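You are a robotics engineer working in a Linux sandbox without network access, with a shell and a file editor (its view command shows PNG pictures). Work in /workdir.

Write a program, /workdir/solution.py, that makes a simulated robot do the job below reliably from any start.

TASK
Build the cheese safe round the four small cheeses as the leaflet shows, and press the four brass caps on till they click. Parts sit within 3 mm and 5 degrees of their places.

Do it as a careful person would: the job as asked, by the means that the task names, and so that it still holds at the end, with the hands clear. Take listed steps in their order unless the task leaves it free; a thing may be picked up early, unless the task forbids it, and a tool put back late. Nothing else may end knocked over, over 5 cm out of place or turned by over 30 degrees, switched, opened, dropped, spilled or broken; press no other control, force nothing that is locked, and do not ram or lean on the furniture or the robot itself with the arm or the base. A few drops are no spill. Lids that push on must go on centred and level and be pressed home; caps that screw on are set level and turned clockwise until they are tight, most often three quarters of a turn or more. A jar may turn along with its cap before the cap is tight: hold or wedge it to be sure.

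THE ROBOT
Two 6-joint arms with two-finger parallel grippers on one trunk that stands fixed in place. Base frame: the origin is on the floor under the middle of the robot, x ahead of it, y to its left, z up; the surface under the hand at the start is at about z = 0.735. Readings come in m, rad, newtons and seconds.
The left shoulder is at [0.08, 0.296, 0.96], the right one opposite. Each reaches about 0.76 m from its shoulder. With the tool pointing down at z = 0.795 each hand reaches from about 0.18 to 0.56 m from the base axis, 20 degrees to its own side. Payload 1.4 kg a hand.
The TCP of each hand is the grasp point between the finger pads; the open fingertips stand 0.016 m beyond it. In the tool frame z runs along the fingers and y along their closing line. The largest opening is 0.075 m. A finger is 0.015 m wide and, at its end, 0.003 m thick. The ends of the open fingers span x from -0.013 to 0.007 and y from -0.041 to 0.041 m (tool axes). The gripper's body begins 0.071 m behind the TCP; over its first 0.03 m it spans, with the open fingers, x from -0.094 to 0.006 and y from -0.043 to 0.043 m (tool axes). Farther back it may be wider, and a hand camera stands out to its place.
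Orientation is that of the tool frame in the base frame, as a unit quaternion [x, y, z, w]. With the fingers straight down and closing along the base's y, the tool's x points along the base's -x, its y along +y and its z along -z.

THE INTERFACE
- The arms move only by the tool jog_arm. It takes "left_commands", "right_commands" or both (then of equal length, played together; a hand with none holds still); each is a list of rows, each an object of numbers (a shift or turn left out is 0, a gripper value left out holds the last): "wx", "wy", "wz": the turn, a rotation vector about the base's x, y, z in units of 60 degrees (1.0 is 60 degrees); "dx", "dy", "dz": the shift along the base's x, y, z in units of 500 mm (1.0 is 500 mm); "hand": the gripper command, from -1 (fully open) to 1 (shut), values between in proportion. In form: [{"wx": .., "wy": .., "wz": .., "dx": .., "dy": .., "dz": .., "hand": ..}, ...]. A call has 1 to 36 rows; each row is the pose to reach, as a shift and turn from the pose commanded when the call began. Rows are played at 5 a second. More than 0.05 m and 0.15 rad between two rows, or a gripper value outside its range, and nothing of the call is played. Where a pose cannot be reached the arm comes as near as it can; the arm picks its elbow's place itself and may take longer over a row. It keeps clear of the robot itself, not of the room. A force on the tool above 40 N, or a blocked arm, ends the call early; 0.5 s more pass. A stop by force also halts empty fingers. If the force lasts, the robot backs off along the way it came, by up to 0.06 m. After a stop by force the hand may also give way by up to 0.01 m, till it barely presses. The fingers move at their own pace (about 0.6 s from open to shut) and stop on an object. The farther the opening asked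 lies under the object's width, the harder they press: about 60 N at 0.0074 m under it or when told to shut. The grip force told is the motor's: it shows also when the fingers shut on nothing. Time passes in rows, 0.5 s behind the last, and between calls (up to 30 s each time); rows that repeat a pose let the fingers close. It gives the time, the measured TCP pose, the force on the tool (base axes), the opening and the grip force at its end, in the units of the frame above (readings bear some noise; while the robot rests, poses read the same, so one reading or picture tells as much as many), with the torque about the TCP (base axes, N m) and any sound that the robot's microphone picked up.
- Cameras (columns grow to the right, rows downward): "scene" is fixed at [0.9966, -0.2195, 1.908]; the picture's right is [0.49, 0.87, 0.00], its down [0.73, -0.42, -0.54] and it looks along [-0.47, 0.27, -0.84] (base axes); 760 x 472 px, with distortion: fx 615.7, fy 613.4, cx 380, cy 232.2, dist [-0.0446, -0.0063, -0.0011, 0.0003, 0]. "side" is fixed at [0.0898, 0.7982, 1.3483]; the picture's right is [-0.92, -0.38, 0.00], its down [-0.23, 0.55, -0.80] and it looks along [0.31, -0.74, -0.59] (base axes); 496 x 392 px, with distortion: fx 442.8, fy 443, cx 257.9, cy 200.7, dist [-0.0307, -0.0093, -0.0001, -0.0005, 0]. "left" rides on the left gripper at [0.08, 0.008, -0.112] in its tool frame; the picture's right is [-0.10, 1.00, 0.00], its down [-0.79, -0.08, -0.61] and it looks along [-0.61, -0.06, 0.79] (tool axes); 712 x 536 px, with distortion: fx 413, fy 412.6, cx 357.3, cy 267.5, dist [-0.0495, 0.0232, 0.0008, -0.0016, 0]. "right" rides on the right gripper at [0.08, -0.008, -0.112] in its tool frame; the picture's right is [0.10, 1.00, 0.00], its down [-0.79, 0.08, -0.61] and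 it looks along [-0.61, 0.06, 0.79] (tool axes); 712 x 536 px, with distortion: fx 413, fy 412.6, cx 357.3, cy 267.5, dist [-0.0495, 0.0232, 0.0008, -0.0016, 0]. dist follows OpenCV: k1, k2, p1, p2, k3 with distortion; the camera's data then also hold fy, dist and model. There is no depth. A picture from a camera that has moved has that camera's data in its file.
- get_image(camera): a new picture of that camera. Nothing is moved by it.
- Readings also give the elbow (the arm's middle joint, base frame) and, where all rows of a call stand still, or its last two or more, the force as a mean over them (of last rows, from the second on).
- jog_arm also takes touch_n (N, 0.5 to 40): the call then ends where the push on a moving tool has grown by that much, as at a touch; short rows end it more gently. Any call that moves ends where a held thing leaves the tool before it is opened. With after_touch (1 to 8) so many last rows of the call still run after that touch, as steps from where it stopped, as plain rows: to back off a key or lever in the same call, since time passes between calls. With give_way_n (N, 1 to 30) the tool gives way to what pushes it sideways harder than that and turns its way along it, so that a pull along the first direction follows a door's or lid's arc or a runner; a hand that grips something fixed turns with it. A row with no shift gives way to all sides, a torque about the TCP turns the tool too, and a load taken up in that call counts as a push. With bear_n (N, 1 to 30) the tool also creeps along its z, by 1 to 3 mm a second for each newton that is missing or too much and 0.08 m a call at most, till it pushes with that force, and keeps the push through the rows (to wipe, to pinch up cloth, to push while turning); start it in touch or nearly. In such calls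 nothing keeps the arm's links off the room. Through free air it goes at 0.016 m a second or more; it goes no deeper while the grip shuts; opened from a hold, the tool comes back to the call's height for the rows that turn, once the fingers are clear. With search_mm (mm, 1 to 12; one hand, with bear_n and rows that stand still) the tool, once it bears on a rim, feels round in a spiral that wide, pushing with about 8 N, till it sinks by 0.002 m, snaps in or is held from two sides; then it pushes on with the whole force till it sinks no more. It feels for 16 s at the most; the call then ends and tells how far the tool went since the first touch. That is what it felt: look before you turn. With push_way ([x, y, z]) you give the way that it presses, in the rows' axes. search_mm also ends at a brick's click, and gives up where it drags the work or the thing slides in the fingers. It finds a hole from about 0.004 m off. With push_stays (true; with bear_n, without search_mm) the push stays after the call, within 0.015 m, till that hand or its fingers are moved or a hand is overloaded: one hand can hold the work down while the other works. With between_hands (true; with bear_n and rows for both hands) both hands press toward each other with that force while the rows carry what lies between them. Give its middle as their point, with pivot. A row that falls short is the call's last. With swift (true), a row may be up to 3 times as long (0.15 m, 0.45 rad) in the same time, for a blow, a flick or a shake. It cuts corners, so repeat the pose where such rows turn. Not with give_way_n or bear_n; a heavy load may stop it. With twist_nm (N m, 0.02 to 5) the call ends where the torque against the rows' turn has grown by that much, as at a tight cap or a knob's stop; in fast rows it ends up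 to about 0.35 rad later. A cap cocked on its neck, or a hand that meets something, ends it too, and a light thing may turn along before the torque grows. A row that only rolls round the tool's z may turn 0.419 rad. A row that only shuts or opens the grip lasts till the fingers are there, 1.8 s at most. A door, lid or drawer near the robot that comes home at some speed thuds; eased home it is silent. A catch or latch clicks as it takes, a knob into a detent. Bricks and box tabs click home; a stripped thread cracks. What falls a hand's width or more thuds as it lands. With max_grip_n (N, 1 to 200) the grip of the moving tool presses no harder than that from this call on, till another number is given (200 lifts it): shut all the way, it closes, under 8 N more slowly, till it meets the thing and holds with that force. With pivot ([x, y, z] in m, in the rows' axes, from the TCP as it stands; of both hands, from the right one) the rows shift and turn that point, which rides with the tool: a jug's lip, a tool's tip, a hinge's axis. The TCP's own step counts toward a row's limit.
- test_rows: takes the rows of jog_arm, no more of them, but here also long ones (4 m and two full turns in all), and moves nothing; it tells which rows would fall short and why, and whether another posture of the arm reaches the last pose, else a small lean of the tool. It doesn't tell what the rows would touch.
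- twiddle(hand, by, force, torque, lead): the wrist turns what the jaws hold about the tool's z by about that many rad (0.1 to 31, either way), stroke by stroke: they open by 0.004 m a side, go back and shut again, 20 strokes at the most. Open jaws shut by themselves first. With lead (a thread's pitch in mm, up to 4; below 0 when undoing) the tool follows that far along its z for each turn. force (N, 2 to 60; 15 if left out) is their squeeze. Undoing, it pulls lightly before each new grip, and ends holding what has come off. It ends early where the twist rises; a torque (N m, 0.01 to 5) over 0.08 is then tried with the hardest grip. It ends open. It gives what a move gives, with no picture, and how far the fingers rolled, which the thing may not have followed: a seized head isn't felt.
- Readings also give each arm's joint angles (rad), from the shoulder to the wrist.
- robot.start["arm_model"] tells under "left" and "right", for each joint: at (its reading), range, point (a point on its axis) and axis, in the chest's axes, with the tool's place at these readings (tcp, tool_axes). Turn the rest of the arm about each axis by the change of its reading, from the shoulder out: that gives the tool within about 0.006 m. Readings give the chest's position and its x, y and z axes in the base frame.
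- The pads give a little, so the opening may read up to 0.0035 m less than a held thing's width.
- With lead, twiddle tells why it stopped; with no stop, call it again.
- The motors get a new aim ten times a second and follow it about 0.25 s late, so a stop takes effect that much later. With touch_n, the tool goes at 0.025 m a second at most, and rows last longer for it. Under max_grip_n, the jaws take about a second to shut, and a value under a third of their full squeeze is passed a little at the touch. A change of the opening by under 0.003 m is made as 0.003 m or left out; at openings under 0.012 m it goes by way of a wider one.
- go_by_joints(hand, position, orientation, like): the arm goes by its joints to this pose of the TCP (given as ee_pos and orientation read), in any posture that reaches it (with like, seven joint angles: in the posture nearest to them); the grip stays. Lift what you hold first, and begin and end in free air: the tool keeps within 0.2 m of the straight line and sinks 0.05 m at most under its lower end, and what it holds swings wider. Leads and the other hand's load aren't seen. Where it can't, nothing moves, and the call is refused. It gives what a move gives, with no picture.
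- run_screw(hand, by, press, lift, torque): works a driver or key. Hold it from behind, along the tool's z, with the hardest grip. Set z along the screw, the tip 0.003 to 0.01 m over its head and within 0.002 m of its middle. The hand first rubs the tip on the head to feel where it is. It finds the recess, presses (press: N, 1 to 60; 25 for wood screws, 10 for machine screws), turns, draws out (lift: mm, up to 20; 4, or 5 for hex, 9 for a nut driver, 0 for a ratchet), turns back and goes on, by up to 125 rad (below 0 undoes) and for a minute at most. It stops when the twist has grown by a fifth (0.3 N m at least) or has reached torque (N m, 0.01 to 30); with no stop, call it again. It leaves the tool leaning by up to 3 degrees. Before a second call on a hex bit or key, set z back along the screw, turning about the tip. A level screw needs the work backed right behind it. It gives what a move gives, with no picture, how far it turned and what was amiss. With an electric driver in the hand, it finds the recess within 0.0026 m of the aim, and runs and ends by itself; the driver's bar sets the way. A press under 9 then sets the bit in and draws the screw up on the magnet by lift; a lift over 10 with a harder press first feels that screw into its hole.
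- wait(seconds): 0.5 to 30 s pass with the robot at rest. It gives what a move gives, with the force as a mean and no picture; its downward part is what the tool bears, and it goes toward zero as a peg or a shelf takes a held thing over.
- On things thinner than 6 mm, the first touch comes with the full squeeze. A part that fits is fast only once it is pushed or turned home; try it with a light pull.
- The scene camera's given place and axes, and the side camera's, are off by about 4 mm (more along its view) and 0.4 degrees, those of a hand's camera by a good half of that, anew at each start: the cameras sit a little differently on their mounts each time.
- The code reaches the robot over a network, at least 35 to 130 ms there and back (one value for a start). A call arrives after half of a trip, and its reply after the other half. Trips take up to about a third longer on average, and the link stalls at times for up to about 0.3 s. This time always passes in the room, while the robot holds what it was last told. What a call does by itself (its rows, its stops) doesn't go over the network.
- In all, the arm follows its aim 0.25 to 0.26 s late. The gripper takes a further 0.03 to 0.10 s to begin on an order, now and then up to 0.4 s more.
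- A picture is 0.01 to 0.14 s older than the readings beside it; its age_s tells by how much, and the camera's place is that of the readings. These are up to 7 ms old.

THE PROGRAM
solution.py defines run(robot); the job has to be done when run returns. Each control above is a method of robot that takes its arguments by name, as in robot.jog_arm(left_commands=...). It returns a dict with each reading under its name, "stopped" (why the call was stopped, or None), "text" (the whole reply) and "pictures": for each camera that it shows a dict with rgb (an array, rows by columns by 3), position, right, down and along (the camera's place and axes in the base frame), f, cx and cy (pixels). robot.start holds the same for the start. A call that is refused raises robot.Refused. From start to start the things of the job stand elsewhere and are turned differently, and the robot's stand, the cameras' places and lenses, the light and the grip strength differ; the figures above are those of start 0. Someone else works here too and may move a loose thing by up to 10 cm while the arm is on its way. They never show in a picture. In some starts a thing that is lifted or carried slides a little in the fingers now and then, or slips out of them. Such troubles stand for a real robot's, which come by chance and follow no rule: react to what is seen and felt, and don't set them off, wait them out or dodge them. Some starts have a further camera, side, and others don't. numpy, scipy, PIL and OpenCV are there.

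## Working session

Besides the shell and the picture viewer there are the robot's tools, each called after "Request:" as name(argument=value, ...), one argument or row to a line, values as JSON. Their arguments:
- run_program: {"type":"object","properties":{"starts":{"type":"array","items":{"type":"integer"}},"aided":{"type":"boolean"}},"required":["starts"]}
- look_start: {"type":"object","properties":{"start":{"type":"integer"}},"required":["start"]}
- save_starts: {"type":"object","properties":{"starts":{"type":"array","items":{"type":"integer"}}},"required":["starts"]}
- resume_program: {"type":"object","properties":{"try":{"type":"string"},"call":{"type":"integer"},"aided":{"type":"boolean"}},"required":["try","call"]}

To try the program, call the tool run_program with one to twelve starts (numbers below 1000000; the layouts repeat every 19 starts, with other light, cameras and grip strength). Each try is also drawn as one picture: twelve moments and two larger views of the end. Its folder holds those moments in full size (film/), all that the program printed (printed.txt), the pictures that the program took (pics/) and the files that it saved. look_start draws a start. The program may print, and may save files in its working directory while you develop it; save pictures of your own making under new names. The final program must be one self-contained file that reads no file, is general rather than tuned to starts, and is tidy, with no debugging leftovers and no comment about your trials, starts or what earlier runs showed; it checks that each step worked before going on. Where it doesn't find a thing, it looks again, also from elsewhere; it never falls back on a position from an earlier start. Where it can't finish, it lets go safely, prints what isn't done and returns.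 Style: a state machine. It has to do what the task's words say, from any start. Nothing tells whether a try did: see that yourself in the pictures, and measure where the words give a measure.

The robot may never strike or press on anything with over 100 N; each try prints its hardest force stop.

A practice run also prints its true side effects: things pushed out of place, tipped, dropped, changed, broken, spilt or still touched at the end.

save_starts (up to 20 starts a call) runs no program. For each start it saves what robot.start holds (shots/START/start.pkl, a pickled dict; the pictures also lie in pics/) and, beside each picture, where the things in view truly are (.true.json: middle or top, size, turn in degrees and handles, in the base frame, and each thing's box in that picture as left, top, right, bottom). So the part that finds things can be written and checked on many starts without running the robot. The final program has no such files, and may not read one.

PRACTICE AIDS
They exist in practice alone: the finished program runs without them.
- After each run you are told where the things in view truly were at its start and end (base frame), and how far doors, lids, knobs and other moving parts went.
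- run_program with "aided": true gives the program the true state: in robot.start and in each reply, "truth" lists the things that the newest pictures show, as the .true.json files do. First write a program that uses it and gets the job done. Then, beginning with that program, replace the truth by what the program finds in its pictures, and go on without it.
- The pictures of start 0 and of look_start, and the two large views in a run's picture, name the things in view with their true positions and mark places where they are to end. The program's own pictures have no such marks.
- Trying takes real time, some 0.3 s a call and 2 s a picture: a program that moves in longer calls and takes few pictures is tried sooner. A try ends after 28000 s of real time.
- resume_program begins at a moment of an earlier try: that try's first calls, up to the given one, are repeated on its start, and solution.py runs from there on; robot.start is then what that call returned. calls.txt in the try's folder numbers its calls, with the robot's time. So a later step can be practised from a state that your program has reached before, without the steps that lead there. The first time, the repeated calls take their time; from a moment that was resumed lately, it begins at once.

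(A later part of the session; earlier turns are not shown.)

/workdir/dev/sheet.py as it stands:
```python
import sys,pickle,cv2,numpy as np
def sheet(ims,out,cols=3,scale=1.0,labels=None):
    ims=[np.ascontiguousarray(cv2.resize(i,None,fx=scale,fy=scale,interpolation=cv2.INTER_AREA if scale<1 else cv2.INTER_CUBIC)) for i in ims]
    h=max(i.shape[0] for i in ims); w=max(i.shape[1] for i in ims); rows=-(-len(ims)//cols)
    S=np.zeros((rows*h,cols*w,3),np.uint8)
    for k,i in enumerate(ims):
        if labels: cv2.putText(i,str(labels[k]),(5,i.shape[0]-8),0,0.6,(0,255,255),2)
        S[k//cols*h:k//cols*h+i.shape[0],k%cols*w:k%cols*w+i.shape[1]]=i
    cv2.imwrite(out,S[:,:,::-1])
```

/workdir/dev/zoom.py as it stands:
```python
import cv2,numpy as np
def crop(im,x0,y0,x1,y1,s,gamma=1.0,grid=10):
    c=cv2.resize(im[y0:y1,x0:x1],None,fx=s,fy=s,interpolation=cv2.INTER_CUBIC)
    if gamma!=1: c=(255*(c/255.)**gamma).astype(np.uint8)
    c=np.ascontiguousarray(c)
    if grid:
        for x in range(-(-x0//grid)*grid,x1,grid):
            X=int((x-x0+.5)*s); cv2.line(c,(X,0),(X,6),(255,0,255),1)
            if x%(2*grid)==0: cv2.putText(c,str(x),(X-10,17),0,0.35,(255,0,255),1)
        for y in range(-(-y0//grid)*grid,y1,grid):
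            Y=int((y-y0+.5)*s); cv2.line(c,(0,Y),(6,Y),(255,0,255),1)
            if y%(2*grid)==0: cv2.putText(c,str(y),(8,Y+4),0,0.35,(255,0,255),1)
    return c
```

```bash
cd /workdir; cat src/70_cell.py
```

```text
# ---------------------------------------------------------------- the table as the robot knows it

KIT = {"base": 1, "roof": 1, "holder": 1, "panel": 4, "stand": 1, "post": 4, "leaflet": 1, "rack": 1, "cheese": 4, "cap": 4}
TURNS = {SHAPES["rack"]: (range(0, 180, 30), 8), SHAPES["cap"]: (range(0, 360, 45), 16), SHAPES["cheese"]: ((0,), 0.1),
         SHAPES["leaflet"]: ((-4, 0, 4), 3)}
LANDMARKS = {"base": 3.0, "roof": 2.0, "panel": 1.0, "rack": 0.8, "post": 0.5}      # how surely each is fitted
PATCHES = spots(np.arange(0.23, 0.84, 0.05), np.arange(-0.5, 0.51, 0.05), TABLE + 0.01)
CHART = np.stack(np.meshgrid(np.arange(120) * 0.01, np.arange(200) * 0.01 - 1, indexing="ij"), -1)


class Thing(Frame):
    def __init__(self, belief, kind):
        super().__init__(belief, np.eye(4), spread(1, 1))
        self.kind, self.shape = kind, SHAPES[kind]
        self.known = self.sure = self.home = False          # found, seen from near by, in its place
        self.glances = 0                                    # spent on it since it was last found
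        self.handy = False                                  # will be within reach when its turn comes
        self.members, self.whole = [], None                 # the parts that stand fast in it, and its shape with them

    @property
    def looks(self):
        return self.whole if self.members else self.shape

    def carry(self, members):
        self.members, self.whole = members, joined(self.shape, [(t.local, t.shape) for t in members])

    @property
    def middle(self):
        return apply(self.T, self.shape.middle)

    def play(self, size):
        """The covariance of a slip by about this many mm: in the fingers if it is held, else where it stands."""
        if isinstance(self.parent, Arm):
            A, cov = adjoint(inv(self.local)), spread(np.array([1, 0.2, 1]) * size, np.array([0.4, 1.5, 0.4]) * size)
        else:
            A = adjoint(inv(self.T) @ pose(None, self.middle))
            cov = spread(np.array([1, 1, 0.3]) * size, np.array([0.3, 0.3, 1.5]) * size)
        return A @ cov @ A.T


class Cell:
    """The robot, its cameras and the things before it."""

    def __init__(self, robot):
        self.robot, self.belief, self.rng = robot, Belief(), np.random.default_rng(0)
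        self.arms = {side: Arm(self, side) for side in SIDES}
        self.left, self.right = self.arms.values()
        self.left.other, self.right.other = self.right, self.left
        self.cameras, self.lenses = {}, {}
        self.things = [Thing(self.belief, kind) for kind, count in KIT.items() for _ in range(count)]
        for name, data in robot.start["pictures"].items():
            self.lenses[name] = Picture(name, data)
            if name in SIDES:
                self.cameras[name] = Frame(self.belief, MOUNTS[name], spread(np.array([1.3, 1.3, 3]), 0.22), self.arms[name])
            else:
                self.cameras[name] = Frame(self.belief, self.lenses[name].given, spread(np.array([4, 4, 8]), 0.4))
        self.imagined, self.decoys, self.unseen = [], [], np.ones(len(PATCHES), bool)
        self.last_loss, self.snaps = PATCHES.mean(0), 0
        self.chart()

    def call(self, control, **arguments):
        """Uses a control of the robot, and counts the snaps that it hears."""
        try:
            reply = getattr(self.robot, control)(**arguments)
        except self.robot.Refused as refusal:
            raise Trouble(str(refusal)) from refusal
        self.snaps += any(sound in str(reply.get("heard")) for sound in ("snap", "click"))
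        return reply

    def known(self, *kinds):
        return [t for t in self.things if t.known and (not kinds or t.kind in kinds)]

    def obstacles(self, ignore=()):
        gone = {place.kind for place in self.imagined}
        there = [t for t in self.known() if t not in ignore and t.kind not in gone and not isinstance(t.parent, Arm)]
        return [(t.T, t.shape) for t in there] + [(place.seats()[0], SHAPES[place.kind]) for place in self.imagined]

    @contextlib.contextmanager
    def when_filled(self, steps):
        """Plans made meanwhile reckon with the safe as it will stand after some steps."""
        self.imagined = sum(steps, [])
        try:
            yield
        finally:
            self.imagined = []

    def chart(self):
        """Sets how low the arms may go. They keep high until the tall things are known, and always away from the kit."""
        sure = [t for t in self.known() if t.sure]
        self.ground = np.full(CHART.shape[:2], 0.16)
        if {"holder", "stand"} <= {t.kind for t in sure}:
            away = np.min([np.linalg.norm(CHART - t.middle[:2], axis=-1) - t.shape.radius for t in sure], 0)
            self.ground = np.clip(away - 0.1, 0, 0.16)
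        if "leaflet" not in {t.kind for t in sure}:
            self.ground = self.ground + 3 * np.maximum(CHART[..., 0] - 0.6, 0)

    def floor(self, P):
        i, j = (np.clip((P[..., k] - CHART[0, 0, k]) / 0.01, 0, CHART.shape[k] - 1).astype(int) for k in (0, 1))
        return TABLE + self.ground[i, j]

    def shoot(self, camera):
        return Picture(camera, self.call("get_image", camera=camera)["pictures"][camera])

    def blockers(self, but=None, postures=None):
        """All that may hide a thing from a camera: (pose, shape) pairs."""
        found = [(t.T, t.shape) for t in self.known() if not but or t not in (but, *but.members)]
        for arm in self.arms.values():
            F = arm.frames((postures or {}).get(arm, arm.q))
            found += [(F[-1], hand_shape(round(arm.opening / MM)))] + [(F[k], shape) for k, shape in LIMBS]
        return found

    def sight(self, picture, camera_pose, shape, blockers):
        """A function that tells which edges of a shape the picture shows, at a pose in the camera's axes."""
        others = [(inv(T) @ camera_pose, other) for T, other in blockers]

        def visible(T):
            E = shape.seen_from(inv(T)[:3, 3])
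            P = apply(T, E[:, AT])
            shown = picture.shows(P)
            return E[shown][~hidden(others, P[shown])]
        return visible

    def see_fingers(self, picture):
        """Learns from the fingers' outline how a hand's camera sits on it."""
        arm, camera = self.arms[picture.camera], self.cameras[picture.camera]
        edges = hand_shape(round(arm.opening / MM, 1)).edges
        fit = Fit(picture, lambda T: edges, inv(camera.local), self.belief.doubt(camera, arm), self.rng)
        if fit.share > 0.6:
            self.belief.learn(camera, arm, fit.information * 0.5, fit.evidence * 0.5)
        return fit

    def match(self, picture, thing, more=0):
        camera = self.cameras[picture.camera]
        visible = self.sight(picture, camera.T, thing.looks, self.blockers(thing))
        return Fit(picture, visible, self.belief.relative(camera, thing)[0], self.belief.doubt(camera, thing) + more,
                   self.rng, thing.shape.rough)

    def in_view(self, picture, thing):
        """The share of a thing's edges that the picture should show."""
        camera = self.cameras[picture.camera]
        T = self.belief.relative(camera, thing)[0]
        if not picture.shows(apply(T, thing.looks.balls[::7, :3])).any():
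            return 0.0
        shown = self.sight(picture, camera.T, thing.looks, self.blockers(thing))(T)
        return len(shown) / np.clip(len(thing.looks.seen_from(inv(T)[:3, 3])), 1, 300) * (len(shown) >= 14)

    def look(self, camera, *wanted):
        return self.study(self.shoot(camera), *wanted)

    def study(self, picture, *wanted):
        """Learns from a few landmarks and the wanted things in a picture. Tells for each in sight whether it was found."""
        eye, members = self.cameras[picture.camera], [m for t in self.things for m in t.members]
        shares = {t: self.in_view(picture, t) for t in self.known() if t in wanted or t.kind in LANDMARKS and t not in members}
        worth = {t: share * LANDMARKS.get(t.kind, 0.2) / max(0.2, np.linalg.norm(t.T[:3, 3] - eye.T[:3, 3]))
                 for t, share in shares.items() if share > (0.15 if t in wanted else 0.25)}
        order = sorted(worth, key=worth.get, reverse=True)
        seen = {t: self.see(picture, t, 0.72 if t in wanted else 0.62) for k, t in enumerate(order) if k < 4 or t in wanted}
        return {t: found or t in wanted and self.see(picture, t, 0.55, (2, 6)) for t, found in seen.items()}

    def see(self, picture, thing, least, slips=()):
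        """Fits one thing and learns from it. It may have slipped by some mm, if it fits much better that way."""
        def merit(fit):
            return fit.share * (fit.surprise < 30)

        fit, more = self.match(picture, thing), 0
        for slip in map(thing.play, slips):
            other = self.match(picture, thing, slip) if merit(fit) < 0.8 else fit
            if merit(other) > max(0.66, merit(fit) + 0.12):
                fit, more = other, slip
        if merit(fit) > least:
            thing.loosen(more)
            self.belief.learn(self.cameras[picture.camera], thing, fit.information, fit.evidence)
        return bool(merit(fit) > least)

    def unexplained(self, picture):
        """The pixels that no known thing accounts for."""
        back, mask = inv(self.cameras[picture.camera].T), np.zeros(picture.rgb.shape[:2], np.uint8)
        for T, shape in self.blockers():
            for solid in shape.solids:
                P = apply(back @ T, solid.corners)
                if P[:, 2].min() > 0.02 and np.abs(picture.project(P)).max() < 1e4:
                    cv2.fillConvexPoly(mask, cv2.convexHull(picture.project(P).astype(np.int32)), 1)
        return cv2.dilate(mask, np.ones((3, 3))) == 0

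    def best_pose(self, picture, clue, seed, blockers, sideways=None):
        """Fits a shape near a seed, in all the turns that colours don't tell apart. Gives the fit and its merit."""
        eye, shape = self.cameras[picture.camera].T, clue.shape
        turns, yaw = TURNS.get(shape, ((0,), 5))
        visible, middle, best = self.sight(picture, eye, shape, blockers), apply(seed, shape.middle), (0.0, None)
        for turn in turns if shape is not SHAPES["cap"] or lean(seed) > 1 else (0,):
            T = pose(rz(turn * DEG), middle) @ moved(seed, -middle)
            fit = Fit(picture, visible, inv(eye) @ T, clue.doubt(T, sideways or 0.8 * clue.step / MM, yaw), self.rng, shape.rough)
            if fit.count > 0.4 * len(shape.seen_from(inv(fit.T)[:3, 3])):
                best = max(best, (fit.share - 0.1 * fit.misfit, eye @ fit.T), key=lambda pair: pair[0])
        return best

    def near(self, picture, thing):
        return np.linalg.norm(thing.middle - self.cameras[picture.camera].T[:3, 3]) < 0.4 + 1.2 * thing.shape.radius

    def seek(self, picture, kind):
        """Looks all over a picture for the missing things of a kind, and takes in those that it finds."""
        missing = [t for t in self.things if t.kind == kind and not t.known]
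        if not missing or kind not in CLUES:
            return
        eye, unexplained, blockers, found = self.cameras[picture.camera].T, self.unexplained(picture), self.blockers(), []
        for clue in CLUES[kind]:
            for score, seed in clue.seeds(picture, eye, unexplained, TABLE_TOP)[:len(missing) + 3]:
                merit, T = self.best_pose(picture, clue, seed, blockers)
                if merit > 0.55:
                    found.append((merit + 0.5 * score, T, clue))
        for merit, T, clue in sorted(found, key=lambda entry: -entry[0]):
            middle = apply(T, clue.shape.middle)
            core = apply(T, clue.shape.middle + 0.7 * (clue.shape.balls[:, :3] - clue.shape.middle))
            decoy = any(k == kind and picture.camera not in trusted and np.linalg.norm(middle - spot) < 0.02
                        for k, spot, trusted in self.decoys)
            if missing and not decoy and clearance(np.c_[core, 0 * core[:, 0]][None], self.obstacles())[0] > 0:
                self.take_in(picture, missing.pop(0), clue, T)
                note("  found", kind, middle, round(merit, 2))

    def take_in(self, picture, thing, clue, T):
        """Enters a thing that has been found."""
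        eye = self.cameras[picture.camera]
        thing.reset(T, clue.doubt(T, 15, 12))
        fit = Fit(picture, self.sight(picture, eye.T, clue.shape, self.blockers()), inv(eye.T) @ T, clue.doubt(T, 2, 2), self.rng,
                  clue.shape.rough)
        if fit.count:
            self.belief.learn(eye, thing, fit.information, fit.evidence)
        thing.shape, thing.known, thing.sure, thing.glances = clue.shape, True, False, 0
        if self.near(picture, thing) and fit.share > 0.7 and self.in_view(picture, thing) > 0.6:
            self.confirm(thing)

    def confirm(self, thing):
        """A thing has been seen from near by. The parts that stand in it now count one by one."""
        thing.shape, thing.sure, thing.glances = SHAPES[thing.kind], True, 0
        kind, poses = ROWS.get(thing.kind, (None, ()))
        for part, local in zip((t for t in self.things if t.kind == kind), poses):
            part.reset(local, spread(np.array([0.7, 0.7, 0.4]), 0.6), thing)
            part.known = part.sure = True

    def lose(self, thing):
        thing.known = thing.sure = thing.handy = False
        self.unseen[:], self.last_loss = True, thing.middle

    def misplace(self, thing, origin):
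        """A part has left the hand. A post or panel may have slid back to where it stood."""
        self.lose(thing)
        if thing.kind in ("post", "panel") and np.linalg.norm((thing.T - origin)[:2, 3]) < 0.03:
            thing.reset(origin, spread(2, 2))
            thing.known = True

    def follow(self, base):
        """The fixed camera looks whether the safe has been shifted, and finds it again."""
        picture, eye = self.shoot("scene"), self.cameras["scene"].T
        if self.in_view(picture, base) < 0.3 or self.see(picture, base, 0.6):
            return False
        visible, doubt = self.sight(picture, eye, base.looks, self.blockers(base)), CLUES["base"][0].doubt(base.T, 18, 12)
        ways = np.arange(-2, 3) * 0.04
        fits = [Fit(picture, visible, inv(eye) @ moved(base.T, way), doubt, self.rng) for way in spots(ways, ways, 0)]
        best = max(fits, key=lambda fit: fit.share * (fit.count > 60))
        if best.share * (best.count > 60) < 0.68 or apart(base.T, eye @ best.T)[0] < 0.008:
            return False
        base.local = eye @ best.T
        base.loosen(CLUES["base"][0].doubt(base.T, 5, 3))
        self.see(picture, base, 0.6)
        return True

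    def check(self, thing):
        """Looks closely at a thing that is only guessed. What no close look confirms is dropped."""
        thing.glances += 1
        self.glance(thing.middle, thing)
        if thing.known and not thing.sure and thing.glances > 3:
            self.decoys.append((thing.kind, thing.middle, ()))
            self.lose(thing)

    def scan(self, picture):
        """Takes stock in a picture: checks what was only seen from afar, and seeks what is missing."""
        eye = self.cameras[picture.camera]
        guessed = [t for t in self.known() if not t.sure and self.near(picture, t) and self.in_view(picture, t) > 0.6]
        seen = self.study(picture, *(t for t in guessed if t.kind not in ("rack", "cheese", "cap")))
        if np.trace(self.belief.doubt(None, eye)[3:, 3:]) > (1.5 * DEG) ** 2 and self.known("base"):
            return
        for thing in guessed:
            if seen.get(thing) and thing.kind != "rack":
                self.confirm(thing)
            else:
                self.lose(thing)
                self.decoys.append((thing.kind, thing.middle, SIDES))
                note("  again", thing.kind, thing.middle)
        for kind in KIT:
            self.seek(picture, kind)
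        if picture.camera in SIDES:
            self.unseen &= ~self.in_sight(self.arms[picture.camera], self.arms[picture.camera].q, PATCHES)
        self.chart()

    def in_sight(self, arm, q, P, but=None):
        """Which points a hand's camera sees well from a posture."""
        eye = arm.frames(q)[-1] @ self.cameras[arm.side].local
        P = apply(inv(eye), P)
        good = self.lenses[arm.side].shows(P, 25) & (np.linalg.norm(P, axis=1) < 0.4 + (1.2 * but.shape.radius if but else 0.1))
        good[good] = ~hidden([(inv(T) @ eye, shape) for T, shape in self.blockers(but, {arm: q})], P[good])
        return good

    def glance(self, spot, thing=None, arms=None):
        """Brings an empty hand to where its camera sees a spot, or a thing there, and most of what else is in doubt."""
        guessed = [t for t in self.known() if not t.sure]
        others = np.vstack([PATCHES[self.unseen], *(t.middle + UP * t.shape.radius for t in guessed)])
        worth = np.r_[np.full(self.unseen.sum(), 0.01), np.full(len(guessed), 0.15)]
        own = apply(thing.T, thing.shape.balls[::1 + len(thing.shape.balls) // 40, :3]) if thing else spot[None]
        marks = [t for t in self.known("base", "roof") if t is not thing]
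        views = []
        for arm in arms or [arm for arm in self.arms.values() if not arm.held]:
            for q in self.vantages(arm, spot, (0.3, 0.36) if thing is None or thing.shape.radius < 0.1 else (0.36, 0.46))[:40]:
                merit = 4 * self.in_sight(arm, q, own, thing).mean() + self.in_sight(arm, q, others) @ worth - arm.stride(arm.q, q)
                merit += 0.5 * max((self.in_sight(arm, q, t.T[:3, 3] + 0.08 * np.c_[CORNERS, (0.3,) * 4], t).mean() for t in marks), default=0)
                views.append((merit, arm, q))
        for _, arm, q in sorted(views, key=lambda view: -view[0])[:4]:
            try:
                arm.travel(q)
            except NoWay:
                continue
            return self.scan(self.shoot(arm.side))

    def vantages(self, arm, spot, ranges=(0.2, 0.25, 0.32, 0.42)):
        """Free postures from which a hand's camera sees a spot just past the fingertips; the nearer ones first."""
        way, slope, far, roll = (a.ravel() for a in np.meshgrid(np.arange(0, 360, 20) * DEG, np.arange(15, 80, 15) * DEG,
                                                                ranges, np.arange(-80, 81, 40) * DEG))
        R = rz(way) @ ry(slope) @ np.array([[0, 0, 1.0], [1, 0, 0], [0, 1, 0]]) @ rz(roll)
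        eyes = spot - R[:, :, 2] * far[:, None]
        q, spare = arm.joints_for(pose(R @ rx(-15 * DEG), eyes) @ inv(self.cameras[arm.side].local), 1)
        order = [k for k in np.argsort(far + self.rng.uniform(0, 0.15, len(far))) if spare[k] > 0.12][:260]
        return q[order][arm.room(q[order], WIDEST) > 0.03] if order else q[:0]

    def information(self, arm, q, thing, origin):
        """What a hand's camera would tell of a thing from a posture, in the axes of a pose."""
        eye, lens = arm.frames(q)[-1] @ self.cameras[arm.side].local, self.lenses[arm.side]
        T = inv(eye) @ thing.T
        edges = self.sight(lens, eye, thing.looks, self.blockers(thing, {arm: q}))(T)
        if len(edges) < 14:
            return np.zeros((6, 6))
        slope = Outline(lens, edges, T).slope @ adjoint(inv(thing.T) @ origin)
        return slope.T @ slope / (0.5 + len(edges) / 100)

    def watch(self, arm, thing, carrier, spot, anew=False):
        """Brings an empty hand to where its camera best tells how a thing lies to its carrier, at a spot."""
        origin = pose(None, spot)
        A = adjoint(inv(origin) @ thing.T)
        prior = np.linalg.inv(A @ self.belief.doubt(carrier, thing) @ A.T + spread(1.5, 1.5))
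        scale = np.array([1, 1, 0.3, 0.03, 0.03, 0.06]) ** 2

        def doubt_after(q):
            own = self.information(arm, q, thing, origin)
            rest = self.information(arm, q, carrier, origin) + np.linalg.inv(spread(3, 0.7))
            after = np.linalg.inv(prior + own @ np.linalg.solve(own + rest, rest))
            return np.sqrt(np.diag(after) @ scale) + 0.1 * MM * arm.stride(arm.q, q) * (-1 if anew else 1)

        stay = [arm.q] if arm.room(arm.q[None])[0] > 0.025 and not anew else []
        for q in sorted(stay + list(self.vantages(arm, spot)[:36]), key=doubt_after)[:3]:
            try:
                if arm.stride(arm.q, q) > 0:
                    arm.travel(q, False)
                return True
            except NoWay:
                continue
        return False
```

```bash
cd /workdir; cat src/60_arm.py src/45_seek.py
```

```text
# ---------------------------------------------------------------- moving an arm

class Trouble(Exception):
    """A step did not go as it should."""


class NoWay(Trouble):
    """A move could not be planned; nothing has moved."""


DOWN = np.diag([-1.0, 1.0, -1.0])
STIFFNESS = np.array([80.0, 80, 80, 10, 10, 10])        # N m per rad
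LOADS = {"roof": 2.8, "rack": 0.9, "panel": 0.8, "cheese": 0.55, "post": 0.55, "cap": 0.3}      # N
SHAKE = np.array([0.6, 1.2, -1.2, 1, 1, 1]) * DEG


def tool_pose(p, head=0.0, tilt=0.0):
    """The tool at p, its back towards the heading head, and its fingers tilted that way from straight down."""
    return pose(rz(head) @ ry(-tilt) @ DOWN, p)


class Arm(Chain):
    def __init__(self, cell, side):
        self.cell, self.side, self.held = cell, side, None
        self.claims = []            # postures that the other arm has to leave free
        self.signs = np.array([1, 1, 1, 1, 1, 1]) if side == "right" else np.array([-1, 1, 1, 1, -1, -1])
        super().__init__(cell.belief, side, self.joint_reading(cell.robot.start))
        self.read(cell.robot.start)
        self.aim_here(False)
        self.trim = np.array([0, -0.08, -0.14, 0.11, 0, 0]) * DEG

    def joint_reading(self, reply):
        return (np.array(reply[self.side + "_joint angles"])[[0, 1, 3, 4, 5, 6]] - [0, 0, 0, 0, np.pi / 2, 0]) * self.signs

    def read(self, reply, asked=None):
        """Takes in a reply; joint angles and tool pose are noisy each in its way, so both are used."""
        q = self.joint_reading(reply)
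        F = self.unfold(self.drawn, q)
        told = pose(Rotation.from_quat(reply[self.side + "_orientation"]).as_matrix(), reply[self.side + "_ee_pos"])
        J = np.array([adjoint(inv(F[-1]) @ F[j])[:, 3 + JOINT_AXES[j]] for j in range(6)]).T
        noise = spread(0.15, 0.045) / (0.04 * DEG) ** 2
        self.advance(q + J.T @ np.linalg.solve(J @ J.T + noise, pose_step(inv(F[-1]) @ told)), asked)
        self.opening, self.squeeze = reply[self.side + "_opening"], reply[self.side + "_grasp_force"]
        self.force = np.array(reply.get(self.side + "_mean force") or reply[self.side + "_wrist_force"])

    def aim_here(self, known):
        """The aim is where the tool should be; the pose sent differs from it by what the load takes."""
        self.aim = self.sent = self.reported(self.q)
        self.aim_known = known

    def bearing(self, T):
        """The command under which the soft joints hold the tool at T, with its load."""
        if not self.held:
            return T
        q = self.joints_for_reported(T)
        middle = apply(self.frames(q)[-1] @ self.held.local, self.held.shape.middle)
        return self.reported(self.pushing(q, middle, LOADS[self.held.kind] * UP))

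    def play(self, aims, opening=None, **options):
        """Sends reported tool poses as rows and lets the arm come to rest."""
        aims = aims + aims[-1:] * 2
        for first in range(0, len(aims), 36):
            part = aims[first:first + 36]
            sent = [self.bearing(T) for T in part]
            steps = [np.r_[(T - self.sent)[:3, 3] / 0.5, rotvec(T[:3, :3] @ self.sent[:3, :3].T) / (60 * DEG)] for T in sent]
            rows = [dict(zip(("dx", "dy", "dz", "wx", "wy", "wz"), map(float, s))) for s in steps]
            for row in rows if opening is not None else ():
                row["hand"] = float(np.clip(1 - 2 * opening / WIDEST, -1, 1))
            reply = self.cell.call("jog_arm", **{self.side + "_commands": rows}, **options)
            stopped = reply["stopped"] or next((key for key in reply if "out of reach" in key), None)
            self.aim, self.sent = part[-1], sent[-1]
            self.read(reply, None if stopped else self.joints_for_reported(np.array(part)))
            if stopped:
                self.aim_here(False)
                raise Trouble(stopped)

    def set_aim(self):
        """In free air: makes the commanded pose a known one again."""
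        self.aim_here(False)
        self.read(self.cell.call("go_by_joints", hand=self.side, position=self.aim[:3, 3].tolist(),
                                 orientation=Rotation.from_matrix(self.aim[:3, :3]).as_quat().tolist()))
        self.aim_known = True

    def grip(self, opening, force=200):
        self.play([self.aim], opening, max_grip_n=force)

    # -- room to move

    def balls(self, F, opening, held=True):
        """Hand, arm and load as balls, for link frames F."""
        parts = [placed(F[-1], hand_balls(round(opening / MM))), self.limb_balls(F)]
        if held and self.held:
            parts.append(placed(F[-1] @ self.held.local, self.held.shape.balls))
        return np.concatenate(parts, -2)

    @staticmethod
    def limb_balls(F):
        spots = [(1, 0.13, 0.05), (1, 0.2, 0.05), (2, 0, 0.058), (2, 0.06, 0.046), (2, 0.12, 0.044), (2, 0.18, 0.044),
                 (3, 0, 0.046), (3, 0.04, 0.044), (4, 0, 0.044)]
        return np.concatenate([placed(F[k], np.array([[0, 0, z, r]])) for k, z, r in spots], -2)

    def bulk(self, F):
        """A few large balls round the arm, to keep the two arms apart."""
        tip = self.opening / MM / 2
        hand = np.array([(-4, tip, 0, 18), (-4, -tip, 0, 18), (-25, 0, -40, 45), (-44, 30, -70, 52), (-44, -30, -70, 52),
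                         (-44, 0, -130, 42), (30, 0, -118, 25), (85, 0, -119, 32)]) * MM
        parts = [placed(F[-1], hand), self.limb_balls(F)]
        if self.held:
            parts.append(placed(F[-1] @ self.held.local, self.held.shape.balls[::9] + (0, 0, 0, 0.01)))
        return np.concatenate(parts, -2)

    def room(self, q, opening=None, held=True, ignore=(), far=0.04):
        """The least gap to everything else, for each row of joint readings."""
        F = self.frames(q)
        balls = self.balls(F, self.opening if opening is None else opening, held)
        gap = clearance(balls, self.cell.obstacles(ignore), far)
        gap = np.minimum(gap, (balls[..., 2] - balls[..., 3] - self.cell.floor(balls)).min(1))
        if self.other not in ignore:
            mine = self.bulk(F)
            others = self.other.bulk(self.other.frames(np.array([self.other.q, *self.other.claims]))).reshape(-1, 4)
            apart_by = np.linalg.norm(mine[:, :, None, :3] - others[:, :3], axis=-1) - mine[..., 3:] - others[:, 3]
            gap = np.minimum(gap, apart_by.min((1, 2)) - 0.012)
        return np.minimum(gap, self.room_to_self(F))

    def room_to_self(self, F):
        """Keeps the hand off the trunk, the shelf and its own upper arm."""
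        P, radius = np.split(placed(F[-1], hand_balls(75)[-34:]), [3], -1)
        shelf = np.maximum(P[..., 0] - 0.165, P[..., 2] - 0.92)
        shoulder = np.linalg.norm(P - self.root, axis=-1) - 0.1
        return (np.minimum(np.minimum(shelf, shoulder), P[..., 0] - 0.125) - radius[..., 0]).min(1)

    # -- paths

    def stride(self, a, b):
        """About how far the hand goes between two postures."""
        return (np.abs(a - b) * [0.5, 0.5, 0.4, 0.25, 0.2, 0.12]).sum(-1)

    def ways_out(self, q, margin):
        """From a tight spot: straight ways up or back along the fingers, each as far as needed to gain room."""
        T, gap, ways = self.frames(q)[-1], self.room(q[None])[0], [[q]]
        for direction in (UP, unit(UP - T[:3, 2]), -T[:3, 2]) if gap < margin else ():
            line, spare = self.joints_for(pose(T[:3, :3], T[:3, 3] + np.arange(1, 15)[:, None] * 0.012 * direction), 2)
            gaps = self.room(line)
            good = np.cumprod((spare > 0.02) & (gaps > gap - 0.003)) > 0
            if good.any():
                ways.append([q, *line[:np.argmax(np.minimum(gaps[good], margin + 0.004)) + 1]])
        return ways

    def path_to(self, goal, margin):
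        """A path, as legs of postures, that keeps the margin or nearly as much as its ends have; or None."""
        exits = [self.ways_out(q, margin) for q in (self.q, goal)]
        mouths = np.array([way[-1] for ways in exits for way in ways])
        spots, gaps = self.frames(mouths)[-1][:, :3, 3], self.room(mouths)

        def free(q):
            away = np.linalg.norm(self.frames(q)[-1][:, None, :3, 3] - spots, axis=-1)
            return self.room(q) > np.minimum((gaps - 0.002 + 0.25 * np.maximum(away - 0.01, 0)).min(1), margin)

        def joined(a, b):
            line = np.linspace(a, b, int(self.stride(a, b) / 0.015) + 3)[1:-1]
            return free(line[len(line) // 8::max(1, len(line) // 4)]).all() and free(line).all()

        def legs(out, corners, back):
            return [leg for leg in (out[1:], *([q] for q in corners), [back[-1]], back[-2::-1]) if leg]

        for out, back in itertools.product(*exits):
            if joined(out[-1], back[-1]):
                return legs(out, [], back)
        trees = [[(way, [way[-1]]) for way in ways] for ways in exits]
        for width in (0.15, 0.25, 0.35, 0.5, 0.5, 0.7):
            share = self.cell.rng.uniform(-0.1, 1.1, (150, 1))
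            via = self.q + share * (goal - self.q) + self.cell.rng.normal(size=(150, 6)) * width * [0.6, 1, 1, 1, 0.6, 0.6]
            via = np.clip(via, LOWEST + (0.1, 0.1, 0.42, 0.1, 0.25, 0.1), HIGHEST - (0.1, 0.1, 0.1, 0.1, 0.25, 0.1))
            via = via[free(via)]
            for q in via[np.argsort(self.stride(via, self.q) + self.stride(via, goal))][:20]:
                links = []
                for tree, ways in zip(trees, exits):
                    near = tree[:len(ways)] + sorted(tree[len(ways):], key=lambda node: self.stride(node[1][-1], q))[:2]
                    links.append(next((node for node in near if joined(node[1][-1], q)), None))
                    if links[-1]:
                        tree.append((links[-1][0], links[-1][1] + [q]))
                if all(links):
                    (out, ahead), (back, behind) = links
                    return legs(out, ahead[1:] + [q] + behind[:0:-1], back)
        return None

    def rest(self, insist=True):
        """Gets out of the other arm's way and out of the cameras' sight. If that one bars the way, it goes first."""
        s = 1 if self.side == "left" else -1
        goal = self.joints_for(tool_pose((0.29, 0.46 * s, 1.06), 0.6 * s, 0.2))[0]
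        try:
            if self.stride(self.q, goal) > 0.03:
                self.travel(goal, False)
        except NoWay:
            if not insist or self.other.claims:
                raise
            self.other.rest(False)
            self.travel(goal, False)

    def travel(self, goal, first=True):
        """Goes round everything to a posture; if it comes first, the other arm makes way."""
        if not self.aim_known and self.room(self.q[None])[0] > 0.012:
            self.set_aim()
        way, first = np.linspace(self.q, goal, 12), first and not self.other.held
        if first and (self.room(way) < np.minimum(self.room(way, ignore=[self.other]), 0.035)).any():
            self.other.rest()
        legs = self.path_to(goal, 0.022)
        if not legs and first:
            self.other.rest()
        legs = legs or self.path_to(goal, 0.014)
        if not legs:
            raise NoWay("no free path")
        start, aims = self.joints_for_reported(self.aim), []
        for leg in legs:
            for corner in leg:
                T = self.reported(np.linspace(start, corner, 12))
                steps = np.array([apart(A, B) for A, B in zip(T, T[1:])]).max(0) * 11
                rows = int(1.35 * max(steps[0] / 0.044, steps[1] / 0.135, np.abs(corner - start).max() / 0.17)) + 1 + (len(leg) == 1)
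                t = np.linspace(0, 1, rows + 1)[1:, None]
                aims += list(self.reported(start + (corner - start) * (0.3 * t + 0.7 * t * t * (3 - 2 * t))))
                start = corner
            aims += aims[-1:]
        self.play(aims)

    # -- fine moves

    def steer(self, *corners, step=0.015):
        """Commands one posture after the other, in rows of at most this step."""
        start, aims = self.joints_for_reported(self.aim), []
        for corner in corners:
            way, turn = apart(self.reported(start), self.reported(corner))
            rows = int(max(way / step, turn / (6 * step))) + 1
            aims += list(self.reported(np.linspace(start, corner, rows + 1)[1:]))
            start = corner
        self.play(aims)

    def line(self, T, step=0.015):
        """Takes the tool straight to a true pose."""
        start = self.frames(self.joints_for_reported(self.aim))[-1]
        way, turn = apart(start, T)
        rows = int(max(way / step, turn / (5 * step))) + 1
        q, spare = self.joints_for(np.array([between(start, T, (k + 1) / rows) for k in range(rows)]))
        if spare.min() < min(-0.08, spare[0] - 0.01) or spare[-1] < -0.12:
            raise NoWay("out of reach")
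        self.steer(*q, step=0.022)

    def withdraw(self, way):
        """Takes an empty hand straight up or, where the arm is too short for that, back along its fingers."""
        T = self.T
        for direction in (UP, unit(UP - T[:3, 2]), -T[:3, 2]):
            with contextlib.suppress(NoWay):
                return self.line(moved(T, way * direction))

    def levers(self, q, point):
        """How a point that rides with the tool (given in the room) moves with each joint."""
        F = self.frames(q)
        return np.array([np.cross(F[j][:3, JOINT_AXES[j]], point - F[j][:3, 3]) for j in range(6)]).T

    def pushing(self, q, point, force):
        """The command under which the soft joints, held at q, push with this force at a point."""
        return q + self.levers(q, point).T @ force / STIFFNESS

    def go(self, T):
        q, spare = self.joints_for(T)
        if spare < 0:
            raise NoWay("out of reach")
        self.travel(q)

    def settle(self, T, point, within, tries=4, shake=1.0):
        """Brings the tool to T, judged sideways at a point in its axes. A fading shake frees the joints of friction."""
        goal = self.joints_for(T)[0]
        for _ in range(tries):
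            self.steer(*[goal + self.trim + a * shake * SHAKE for a in (0.6, -0.5, 0.4, -0.3, 0.2, 0)], step=0.03)
            self.trim = np.clip(self.trim + 0.3 * (goal - self.q), -0.4 * DEG, 0.4 * DEG)
            miss = apply(self.T, point) - apply(T, point)
            if np.linalg.norm(miss[:2]) < within:
                break
        return miss

    def jiggle(self, q, shake):
        """Commands a posture and shakes about it, so that the joints and a load in touch don't stick."""
        self.steer(q, *[q + a * shake * SHAKE for a in (1, -1, 1, -1, 0)], step=0.0055)

    def nodded(self, q, point, drop):
        """The posture in which the shoulder alone has taken a point of the tool's axes lower by drop.
        The other joints stay stuck in their friction, so this move keeps to its line."""
        lever = self.levers(q, apply(self.frames(q)[-1], point))[2, 1]
        return q + np.eye(6)[1] * -drop / lever


# ---------------------------------------------------------------- seeking a thing anywhere on the table

PALE, MINT, GOLD, WALNUT, STRIPED = range(5)
TABLE_TOP = np.array([(0.205, -0.56), (0.88, 0.56)])


def spots(xs, ys, zs):
    return np.array(list(itertools.product(*map(np.atleast_1d, (xs, ys, zs)))), float)


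def fence(half_x, half_y, z):
    """Spots round a rectangle."""
    share = np.array([-0.7, 0, 0.7])
    return np.vstack([spots((-half_x, half_x), share * half_y, z), spots(share * half_x, (-half_y, half_y), z)])


def hoop(radius, z):
    return circle(radius, z, ANY, count=8)[:, AT] / MM


class Clue:
    """One way for a thing to lie on the table, and the colours that it shows then.
    Marks are (spots in mm, tint, weight): with a negative weight the tint should end before those spots."""

    def __init__(self, shape, step, yaws, marks, rest=np.eye(4), loose=(0.7, 0.2), least=0.3):
        self.shape, self.step, self.rest, self.least, self.loose = shape, step * MM, rest, least, loose
        self.yaws = np.array(yaws) * DEG
        self.marks = [(P * MM, tint, weight) for P, tint, weight in marks]

    def doubt(self, T, sideways, yaw):
        """The covariance of a pose that lies this way, give or take mm and degrees on the table."""
        A = adjoint(inv(T) @ pose(None, apply(T, self.shape.middle)))
        return A @ spread(np.array([sideways, sideways, self.loose[0]]), np.array([self.loose[1], self.loose[1], yaw])) @ A.T

    def seeds(self, picture, eye, unexplained, area):
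        """The likeliest poses, each with its score."""
        xs, ys = (np.arange(a, b, self.step) for a, b in area.T)
        grid = spots(xs, ys, TABLE)
        seen = apply(inv(eye), grid).astype(np.float32)
        shown = picture.shows(seen, -30)
        if not shown.any():
            return []
        grid, seen = grid[shown], seen[shown]
        scores = np.zeros((len(self.yaws), len(grid)))
        for P, tint, weight in self.marks:
            image = np.where(unexplained, picture.tints[tint], np.float32(0.3))
            image[[0, -1]] = image[:, [0, -1]] = 0.3
            for score, yaw in zip(scores, self.yaws):
                uv = picture.project((P @ rz(yaw).T @ eye[:3, :3]).astype(np.float32)[:, None] + seen)
                score += weight * np.hstack([pick(image, part) for part in np.array_split(uv, 1 + len(grid) // 30000, 1)]).mean(0)
        best, found = scores.max(0), []
        while len(found) < 8 and best.max() > self.least:
            k = best.argmax()
            found.append((best[k], pose(rz(self.yaws[scores[:, k].argmax()]), grid[k]) @ self.rest))
            best[np.linalg.norm(grid - grid[k], axis=1) < 3.5 * self.step] = 0
        return found


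def all_clues():
    card = np.vstack([spots(149 * t, (-180, -60, 60, 180), 5 + 257 * t) for t in (0.1, 0.5, 0.9)])
    beside_card = np.vstack([spots(149 * t, (-240, 240), 5 + 257 * t) for t in (0.1, 0.5, 0.9)])
    pins, rails, square = (-78, -26, 26, 78), (-75, -25, 25, 75), range(0, 90, 10)
    return {
        "leaflet": [Clue(SHAPES["leaflet"], 14, range(-36, 37, 6), [
            (card, PALE, 0.6), (spots((15, 170), (-190, 0, 190), 3), PALE, 0.4), (beside_card, PALE, -0.3),
            (fence(118, 235, 0) + (95, 0, 0), PALE, -0.5)], least=0.25)],
        "base": [Clue(SHAPES["base"], 9, square, [(fence(76, 76, 28), PALE, 0.6), (spots((-40, 0, 40), (-40, 0, 40), 21), PALE, 0.4),
                                                  (fence(112, 112, 14), PALE, -0.8)])],
        "roof": [Clue(SHAPES["roof"], 9, square, [(fence(74, 74, PLATE), MINT, 0.6), (fence(38, 38, 23), MINT, 0.4),
                                                  (fence(102, 102, 5), MINT, -0.8)])],
        "holder": [Clue(row_shape("holder"), 6, range(-30, 31, 6), [
            (spots(rails, (-52, -20, 20, 52), 109), MINT, 0.6), (spots(rails, (-53, 53), (50, 85)), MINT, 0.4),
            (spots(rails, (-75, 75), 112), MINT, -0.35), (spots((-97, 97), (-40, 0, 40), 112), MINT, -0.35)], least=0.2)],
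        "stand": [Clue(row_shape("stand"), 6, range(48, 133, 7), [
            (spots(pins, 0, (136, 142, 148)), GOLD, 0.5), (spots(pins, 0, (50, 80, 110)), GOLD, 0.2), (fence(99, 21, 14), WALNUT, 0.5),
            (spots((-104, -52, 0, 52, 104), 0, 146), GOLD, -0.3), (fence(122, 44, 4), WALNUT, -0.4)], least=0.15)],
        "rack": [Clue(SHAPES["rack"], 7, square, [(spots((-42, -20, 20, 42), (-42, -20, 20, 42), 9), STRIPED, 1),
                                                  (fence(72, 72, 5), STRIPED, -1)], least=0.2)],
        "cheese": [Clue(SHAPES["cheese"], 5, [0], [(hoop(11, 24), PALE, 1), (hoop(36, 17), PALE, -0.8)], shift(0, 0, 0.005), (4, 10), 0.45)],
        "cap": [Clue(SHAPES["cap"], 3, [0], [(hoop(5.5, 9), GOLD, 1), (hoop(22, 9), GOLD, -1)], rest, (1, 2), 0.45)
                for rest in (pose(ry(np.pi / 2), (-0.011, 0, 0.009)), np.eye(4))]}


CLUES = all_clues()
```

```bash
cd /workdir; ls runs | tail -14; for n in 34 36; do echo == $n; tail -40 runs/026_start$n/log.txt | cut -c1-220; done; cat dev/truth.py dev/load.py; cat dev/fake.py
```

```text
024_start0
025_start0
026_start22
026_start23
026_start24
026_start25
026_start26
026_start27
026_start28
026_start30
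026_start32
026_start34
026_start35
026_start36
== 34
[584] look left 0.1s roof0 n161 s0.96 x10 d1.3,1.2,-0.3 r0.2
[584]    offset [ 0.42  0.1   0.97 -0.06  0.04 -0.12] ERR 0.4 -0.9 1.5 yaw -0.1 tilt 0.1/0.0
[584] == choose
[584] == overview
[587] look scene 0.1s base0 n507 s0.69 x6 d-0.3,0.8,0.1 r0.1 | roof0 n273 s0.84 x6 d0.7,0.3,-0.0 r0.0
[588] look side 0.1s base0 n495 s0.76 x2 d-0.4,0.5,0.2 r0.1 | roof0 n276 s0.78 x7 d0.2,-0.2,-1.9 r0.2
[590] look left 0.2s base0 n351 s0.68 x7 d-0.7,1.4,-0.5 r0.3 | roof0 n165 s0.95 x3 d-0.3,0.2,0.1 r0.1
[592] look right 0.2s base0 n306 s0.88 x3 d-1.8,1.8,0.5 r0.2 | roof0 n123 s0.98 x1 d0.1,-0.1,-0.2 r0.0
[592] == survey
[592] == choose
[592] == overview
[595] look scene 0.2s base0 n508 s0.81 x3 d-0.2,0.3,-0.1 r0.0 | roof0 n272 s0.89 x1 d0.1,0.1,0.0 r0.0
[596] look side 0.1s base0 n497 s0.77 x0 d-0.2,0.2,0.2 r0.0 | roof0 n275 s0.79 x1 d-0.0,0.0,-0.4 r0.1
[598] look left 0.2s base0 n363 s0.80 x5 d-0.9,0.9,-0.0 r0.1 | roof0 n166 s0.97 x1 d-0.1,0.1,0.0 r0.0
[600] look right 0.2s base0 n314 s0.88 x2 d-1.2,1.1,0.5 r0.1 | roof0 n129 s0.98 x1 d0.1,-0.1,-0.2 r0.0
[600] == survey
[600] == choose
[600] == overview
[603] look scene 0.2s base0 n508 s0.82 x2 d-0.1,0.2,-0.1 r0.0 | roof0 n272 s0.87 x1 d0.1,0.1,0.0 r0.0
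[604] look side 0.1s base0 n498 s0.77 x0 d-0.1,0.1,0.1 r0.0 | roof0 n275 s0.79 x0 d-0.0,0.0,-0.1 r0.0
[606] look left 0.2s base0 n481 s0.90 x5 d-1.3,1.8,-0.5 r0.3 | roof0 n95 s0.86 x0 d-0.0,-0.0,0.0 r0.0
[609] look right 0.1s base0 n306 s0.87 x2 d-1.6,1.3,0.3 r0.2 | roof0 n119 s0.98 x0 d0.1,-0.0,-0.1 r0.0
[609] == survey
[609] == choose
[609] == overview
[611] look scene 0.1s base0 n508 s0.82 x1 d-0.0,0.2,-0.1 r0.0 | roof0 n272 s0.88 x0 d0.0,0.1,0.0 r0.0
[612] look side 0.1s base0 n497 s0.77 x0 d-0.1,0.1,0.1 r0.0 | roof0 n275 s0.78 x0 d0.0,0.0,-0.0 r0.0
[614] look left 0.2s base0 n319 s0.84 x5 d-1.0,0.3,-0.1 r0.1 | roof0 n81 s0.86 x0 d0.0,-0.0,0.0 r0.0
[616] look right 0.2s base0 n306 s0.88 x1 d-1.2,1.0,0.2 r0.1 | roof0 n121 s0.98 x0 d0.0,-0.0,-0.1 r0.0
[616] == survey
[616] == choose
[616] == overview
[619] look scene 0.2s base0 n508 s0.83 x1 d-0.0,0.1,-0.1 r0.0 | roof0 n272 s0.89 x0 d0.0,0.0,0.0 r0.0
[620] look side 0.1s base0 n496 s0.77 x0 d-0.0,0.0,0.0 r0.0 | roof0 n275 s0.77 x0 d0.0,0.0,-0.0 r0.0
[622] look left 0.2s base0 n319 s0.85 x4 d-0.8,0.2,0.1 r0.1 | roof0 n82 s0.90 x0 d-0.0,0.0,-0.0 r0.0
[624] look right 0.2s base0 n308 s0.87 x1 d-1.0,0.9,0.3 r0.1 | roof0 n120 s0.98 x0 d-0.0,-0.0,-0.0 r0.0
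[624] == survey
[624] == choose
[624] == overview
[624] == end
== 36
[537] look right 0.2s roof0 n160 s0.94 x4 d-0.2,0.9,-0.7 r0.2
[537]    offset [-0.    0.14  0.83  0.2  -0.13  0.04] ERR 1.0 -0.9 1.3 yaw 0.0 tilt 0.2/0.0
[537] == choose
[537] == overview
[540] look scene 0.1s base0 n483 s0.81 x1 d-0.2,0.0,0.0 r0.0 | roof0 n273 s0.92 x3 d0.1,0.3,0.5 r0.1
[541] look side 0.2s base0 n484 s0.71 x4 d-0.1,0.7,-0.7 r0.2 | roof0 n273 s0.90 x1 d0.3,-0.2,-1.0 r0.1
[543] look left 0.2s base0 n362 s0.89 x3 d-1.0,0.3,0.0 r0.1 | roof0 n164 s0.95 x8 d-0.3,-0.1,-0.6 r0.1
[545] look right 0.2s base0 n306 s0.84 x8 d-3.9,0.5,-1.0 r0.4 | roof0 n176 s0.91 x2 d-0.0,-0.1,-0.2 r0.0
[545] == survey
[545] == choose
[545] == overview
[548] look scene 0.2s base0 n483 s0.84 x1 d-0.1,0.1,-0.0 r0.0 | roof0 n273 s0.92 x1 d-0.0,0.1,0.1 r0.0
[549] look side 0.2s base0 n494 s0.71 x1 d-0.1,0.2,-0.2 r0.0 | roof0 n272 s0.92 x0 d0.1,-0.1,-0.3 r0.0
[551] look left 0.2s base0 n504 s0.87 x1 d-0.7,0.9,-0.1 r0.1 | roof0 n173 s0.93 x1 d-0.0,-0.0,-0.1 r0.0
[553] look right 0.2s base0 n314 s0.83 x7 d-3.6,0.8,-0.6 r0.4 | roof0 n174 s0.92 x1 d-0.0,-0.0,-0.1 r0.0
[553] == survey
[553] == choose
[553] == overview
[556] look scene 0.1s base0 n483 s0.85 x0 d-0.1,0.0,-0.0 r0.0 | roof0 n273 s0.92 x0 d-0.0,0.0,0.1 r0.0
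[557] look side 0.1s base0 n496 s0.72 x0 d-0.1,0.1,-0.1 r0.0 | roof0 n273 s0.92 x0 d0.1,-0.0,-0.2 r0.0
[559] look left 0.2s base0 n506 s0.88 x1 d-0.5,0.6,-0.2 r0.1 | roof0 n171 s0.94 x1 d-0.0,0.0,-0.2 r0.0
[561] look right 0.1s base0 n314 s0.83 x4 d-2.5,0.7,-0.4 r0.3 | roof0 n174 s0.92 x0 d-0.0,-0.1,-0.1 r0.0
[561] == survey
[561] == choose
[561] == overview
[564] look scene 0.2s base0 n483 s0.86 x0 d-0.1,0.0,-0.0 r0.0 | roof0 n273 s0.92 x0 d-0.0,0.0,0.1 r0.0
[565] look side 0.1s base0 n496 s0.71 x0 d-0.1,0.0,-0.0 r0.0 | roof0 n274 s0.93 x0 d0.0,-0.0,-0.1 r0.0
[567] look left 0.2s base0 n322 s0.82 x3 d-1.6,0.3,-0.2 r0.2 | roof0 n144 s0.95 x1 d-0.0,0.0,-0.2 r0.0
[569] look right 0.2s base0 n306 s0.78 x4 d-1.3,1.6,0.3 r0.2 | roof0 n156 s0.91 x7 d0.1,0.0,-0.5 r0.1
[569] == survey
[569] == choose
[569] == overview
[572] look scene 0.1s base0 n482 s0.87 x0 d-0.1,0.0,-0.0 r0.0 | roof0 n273 s0.92 x0 d-0.0,-0.0,0.1 r0.0
[573] look side 0.1s base0 n497 s0.71 x0 d-0.0,0.0,-0.0 r0.0 | roof0 n274 s0.93 x0 d0.0,-0.0,-0.1 r0.0
[575] look left 0.2s base0 n512 s0.85 x1 d-1.0,-0.1,-0.3 r0.1 | roof0 n167 s0.93 x0 d0.0,0.0,0.1 r0.0
[577] look right 0.1s base0 n312 s0.82 x5 d-2.9,0.8,-0.4 r0.3 | roof0 n177 s0.90 x0 d-0.0,0.0,-0.0 r0.0
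[577] == survey
[577] == choose
[577] == overview
[577] == end
def things_of(s):
    out=[]
    for f in sorted(glob.glob(f'/workdir/shots/{s}/pics/*.true.json')):
        for t in json.load(open(f))['things']:
            if not any(t['name']==u['name'] and t['centre']==u['centre'] for u in out): out.append(t)
    return out
def true_pose(t):
    k=[k for k in ('base','roof','panel','rack','post','cheese','cap') if k in t['name']]
    if not k: return None,None
    k=k[0]; h=t['size'][2]/2
    R=rz(np.radians(t['yaw']))@ry(np.radians(t['tilt']) if (t['tilt']>60 or k=='cap') else 0)
    return k,pose(R,t['centre'])@shift(0,0,-h)
def layout(s):
    D={k:[] for k in SHAPES}
    for t in things_of(s):
        k,T=true_pose(t)
        if k: D[k].append(T)
    return D
import glob,sys,pickle,os,json,time
sys.path.insert(0,'/workdir/dev')
for _f in sorted(glob.glob('/workdir/src/*.py')):
    exec(compile(open(_f).read(),_f,'exec'))
from sheet import sheet
from zoom import crop
np.set_printoptions(precision=3,suppress=True,linewidth=200)
def dots(im,uv,col,s=1,r=1):
    for u in uv:
        if abs(u).max()<3000: cv2.circle(im,tuple((((u+.5)*s-.5)*16).astype(int)),int(r*16),col,-1,cv2.LINE_AA,4)
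    return im
def drawfit(pic,f,im=None,s=1):
    if im is None: im=cv2.resize(pic.rgb.astype(np.uint8),None,fx=s,fy=s,interpolation=cv2.INTER_CUBIC)
    if f.count:
        uv=pic.project(apply(f.T,f.edges[:,AT])); dots(im,uv[f.found],(0,255,0),s); dots(im,uv[~f.found],(255,0,0),s)
    return im
# kinematic stand-in robot: perfect arms, no pictures
class Fake:
    class Refused(Exception): pass
    def __init__(s,n):
        s.start=pickle.load(open(f'/workdir/shots/{n}/start.pkl','rb')); s.start['truth']=things_of(n)
        s.C={k:Chain(Belief(),k,np.zeros(6)) for k in SIDES}
        s.T={k:pose(Rotation.from_quat(s.start[k+'_orientation']).as_matrix(),s.start[k+'_ee_pos']) for k in SIDES}; s.op={k:.075 for k in SIDES}; s.width=lambda k:0; s.rows=0; s.heard=lambda:None
    def reply(s):
        r=dict(stopped=None,text='',pictures={},heard=s.heard())
        for k in SIDES:
            q=s.C[k].joints_for_reported(s.T[k]); T=s.C[k].reported(q); q=q*(np.ones(6) if k=='right' else np.array([-1,1,1,1,-1,-1]))+[0,0,0,0,np.pi/2,0]
            r.update({k+'_joint angles':list(np.insert(q,2,0)),k+'_ee_pos':T[:3,3],k+'_orientation':Rotation.from_matrix(T[:3,:3]).as_quat(),k+'_opening':s.op[k],k+'_grasp_force':0,k+'_wrist_force':[0,0,0]})
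        return r
    def get_image(s,camera): return dict(pictures={camera:s.start['pictures'][camera]})
    def go_by_joints(s,hand,position,orientation): s.T[hand]=pose(Rotation.from_quat(orientation).as_matrix(),position); return s.reply()
    def jog_arm(s,**kw):
        for k in SIDES:
            rows=kw.get(k+'_commands')
            if not rows: continue
            assert len(rows)<=36; T0=last=s.T[k]; s.rows+=len(rows)
            for r in rows:
                T=pose(rot(np.array([r['wx'],r['wy'],r['wz']])*60*DEG)@T0[:3,:3],T0[:3,3]+np.array([r['dx'],r['dy'],r['dz']])*.5); a,b=apart(last,T); last=T
                if a>.05 or b>.15: raise s.Refused('step %.3f %.3f'%(a,b))
                if 'hand' in r: s.op[k]=(1-r['hand'])/2*.075 if r['hand']<.99 else s.width(k)
            s.T[k]=last
        return s.reply()
def fixtures(cell):
    P=np.array([t.T[:3,3] for t in cell.known('post')]); d=P[P[:,1].argmax()]-P[P[:,1].argmin()]
    add_thing(cell,'stand',pose(rz(heading(d)),(*P.mean(0)[:2],TABLE)),spread(3,.3))
    P=np.array([t.T[:3,3] for t in cell.known('panel')]); d=P[P[:,0].argmax()]-P[P[:,0].argmin()]
    add_thing(cell,'holder',pose(rz(heading(d)),(*P.mean(0)[:2],TABLE)),spread(3,.3))
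def blind():
    Cell.look=lambda cell,cam,*w:{t:True for t in w}
def staged(n):
    "a cell for layout n with everything known: fixed cameras for leaflet and caps, truth for the rest"
    import gc; FITS.clear(); gc.collect()
    p='/workdir/dev/cells/%d.pkl'%n
    if not os.path.exists(p):
        cell=Cell(Counted(Fake(n))); truth=cell.robot.start['truth']; cell.robot.start['truth']=[t for t in truth if 'cap' not in t['name']]
        seed_from_truth(cell); fixtures(cell)
        for m in (n,n+19):
            c=Cell(Counted(Fake(m))); Builder(c).begin()
            for k in('leaflet','cap'):
                for t in c.known(k):
                    T=moved(t.T,(cell.known('base')[0].T[:3,3]-c.known('base')[0].T[:3,3])*[1,1,0])
                    if len(cell.known(k))<KIT[k] and all(np.linalg.norm(u.T[:3,3]-T[:3,3])>.035 for u in cell.known(k)) and (k!='leaflet' or abs(heading(T[:3,0]))<.15):
                        if k=='cap': T=pose(rz(heading(T[:3,2]))@ry(np.pi/2),(*T[:2,3],TABLE+.009))
                        add_thing(cell,k,T,spread(1,1))
        os.makedirs('/workdir/dev/cells',exist_ok=True); pickle.dump(state_of(cell),open(p,'wb'))
    F=Fake(n); cell=cell_from(pickle.load(open(p,'rb')),Counted(F)); return cell,F
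```

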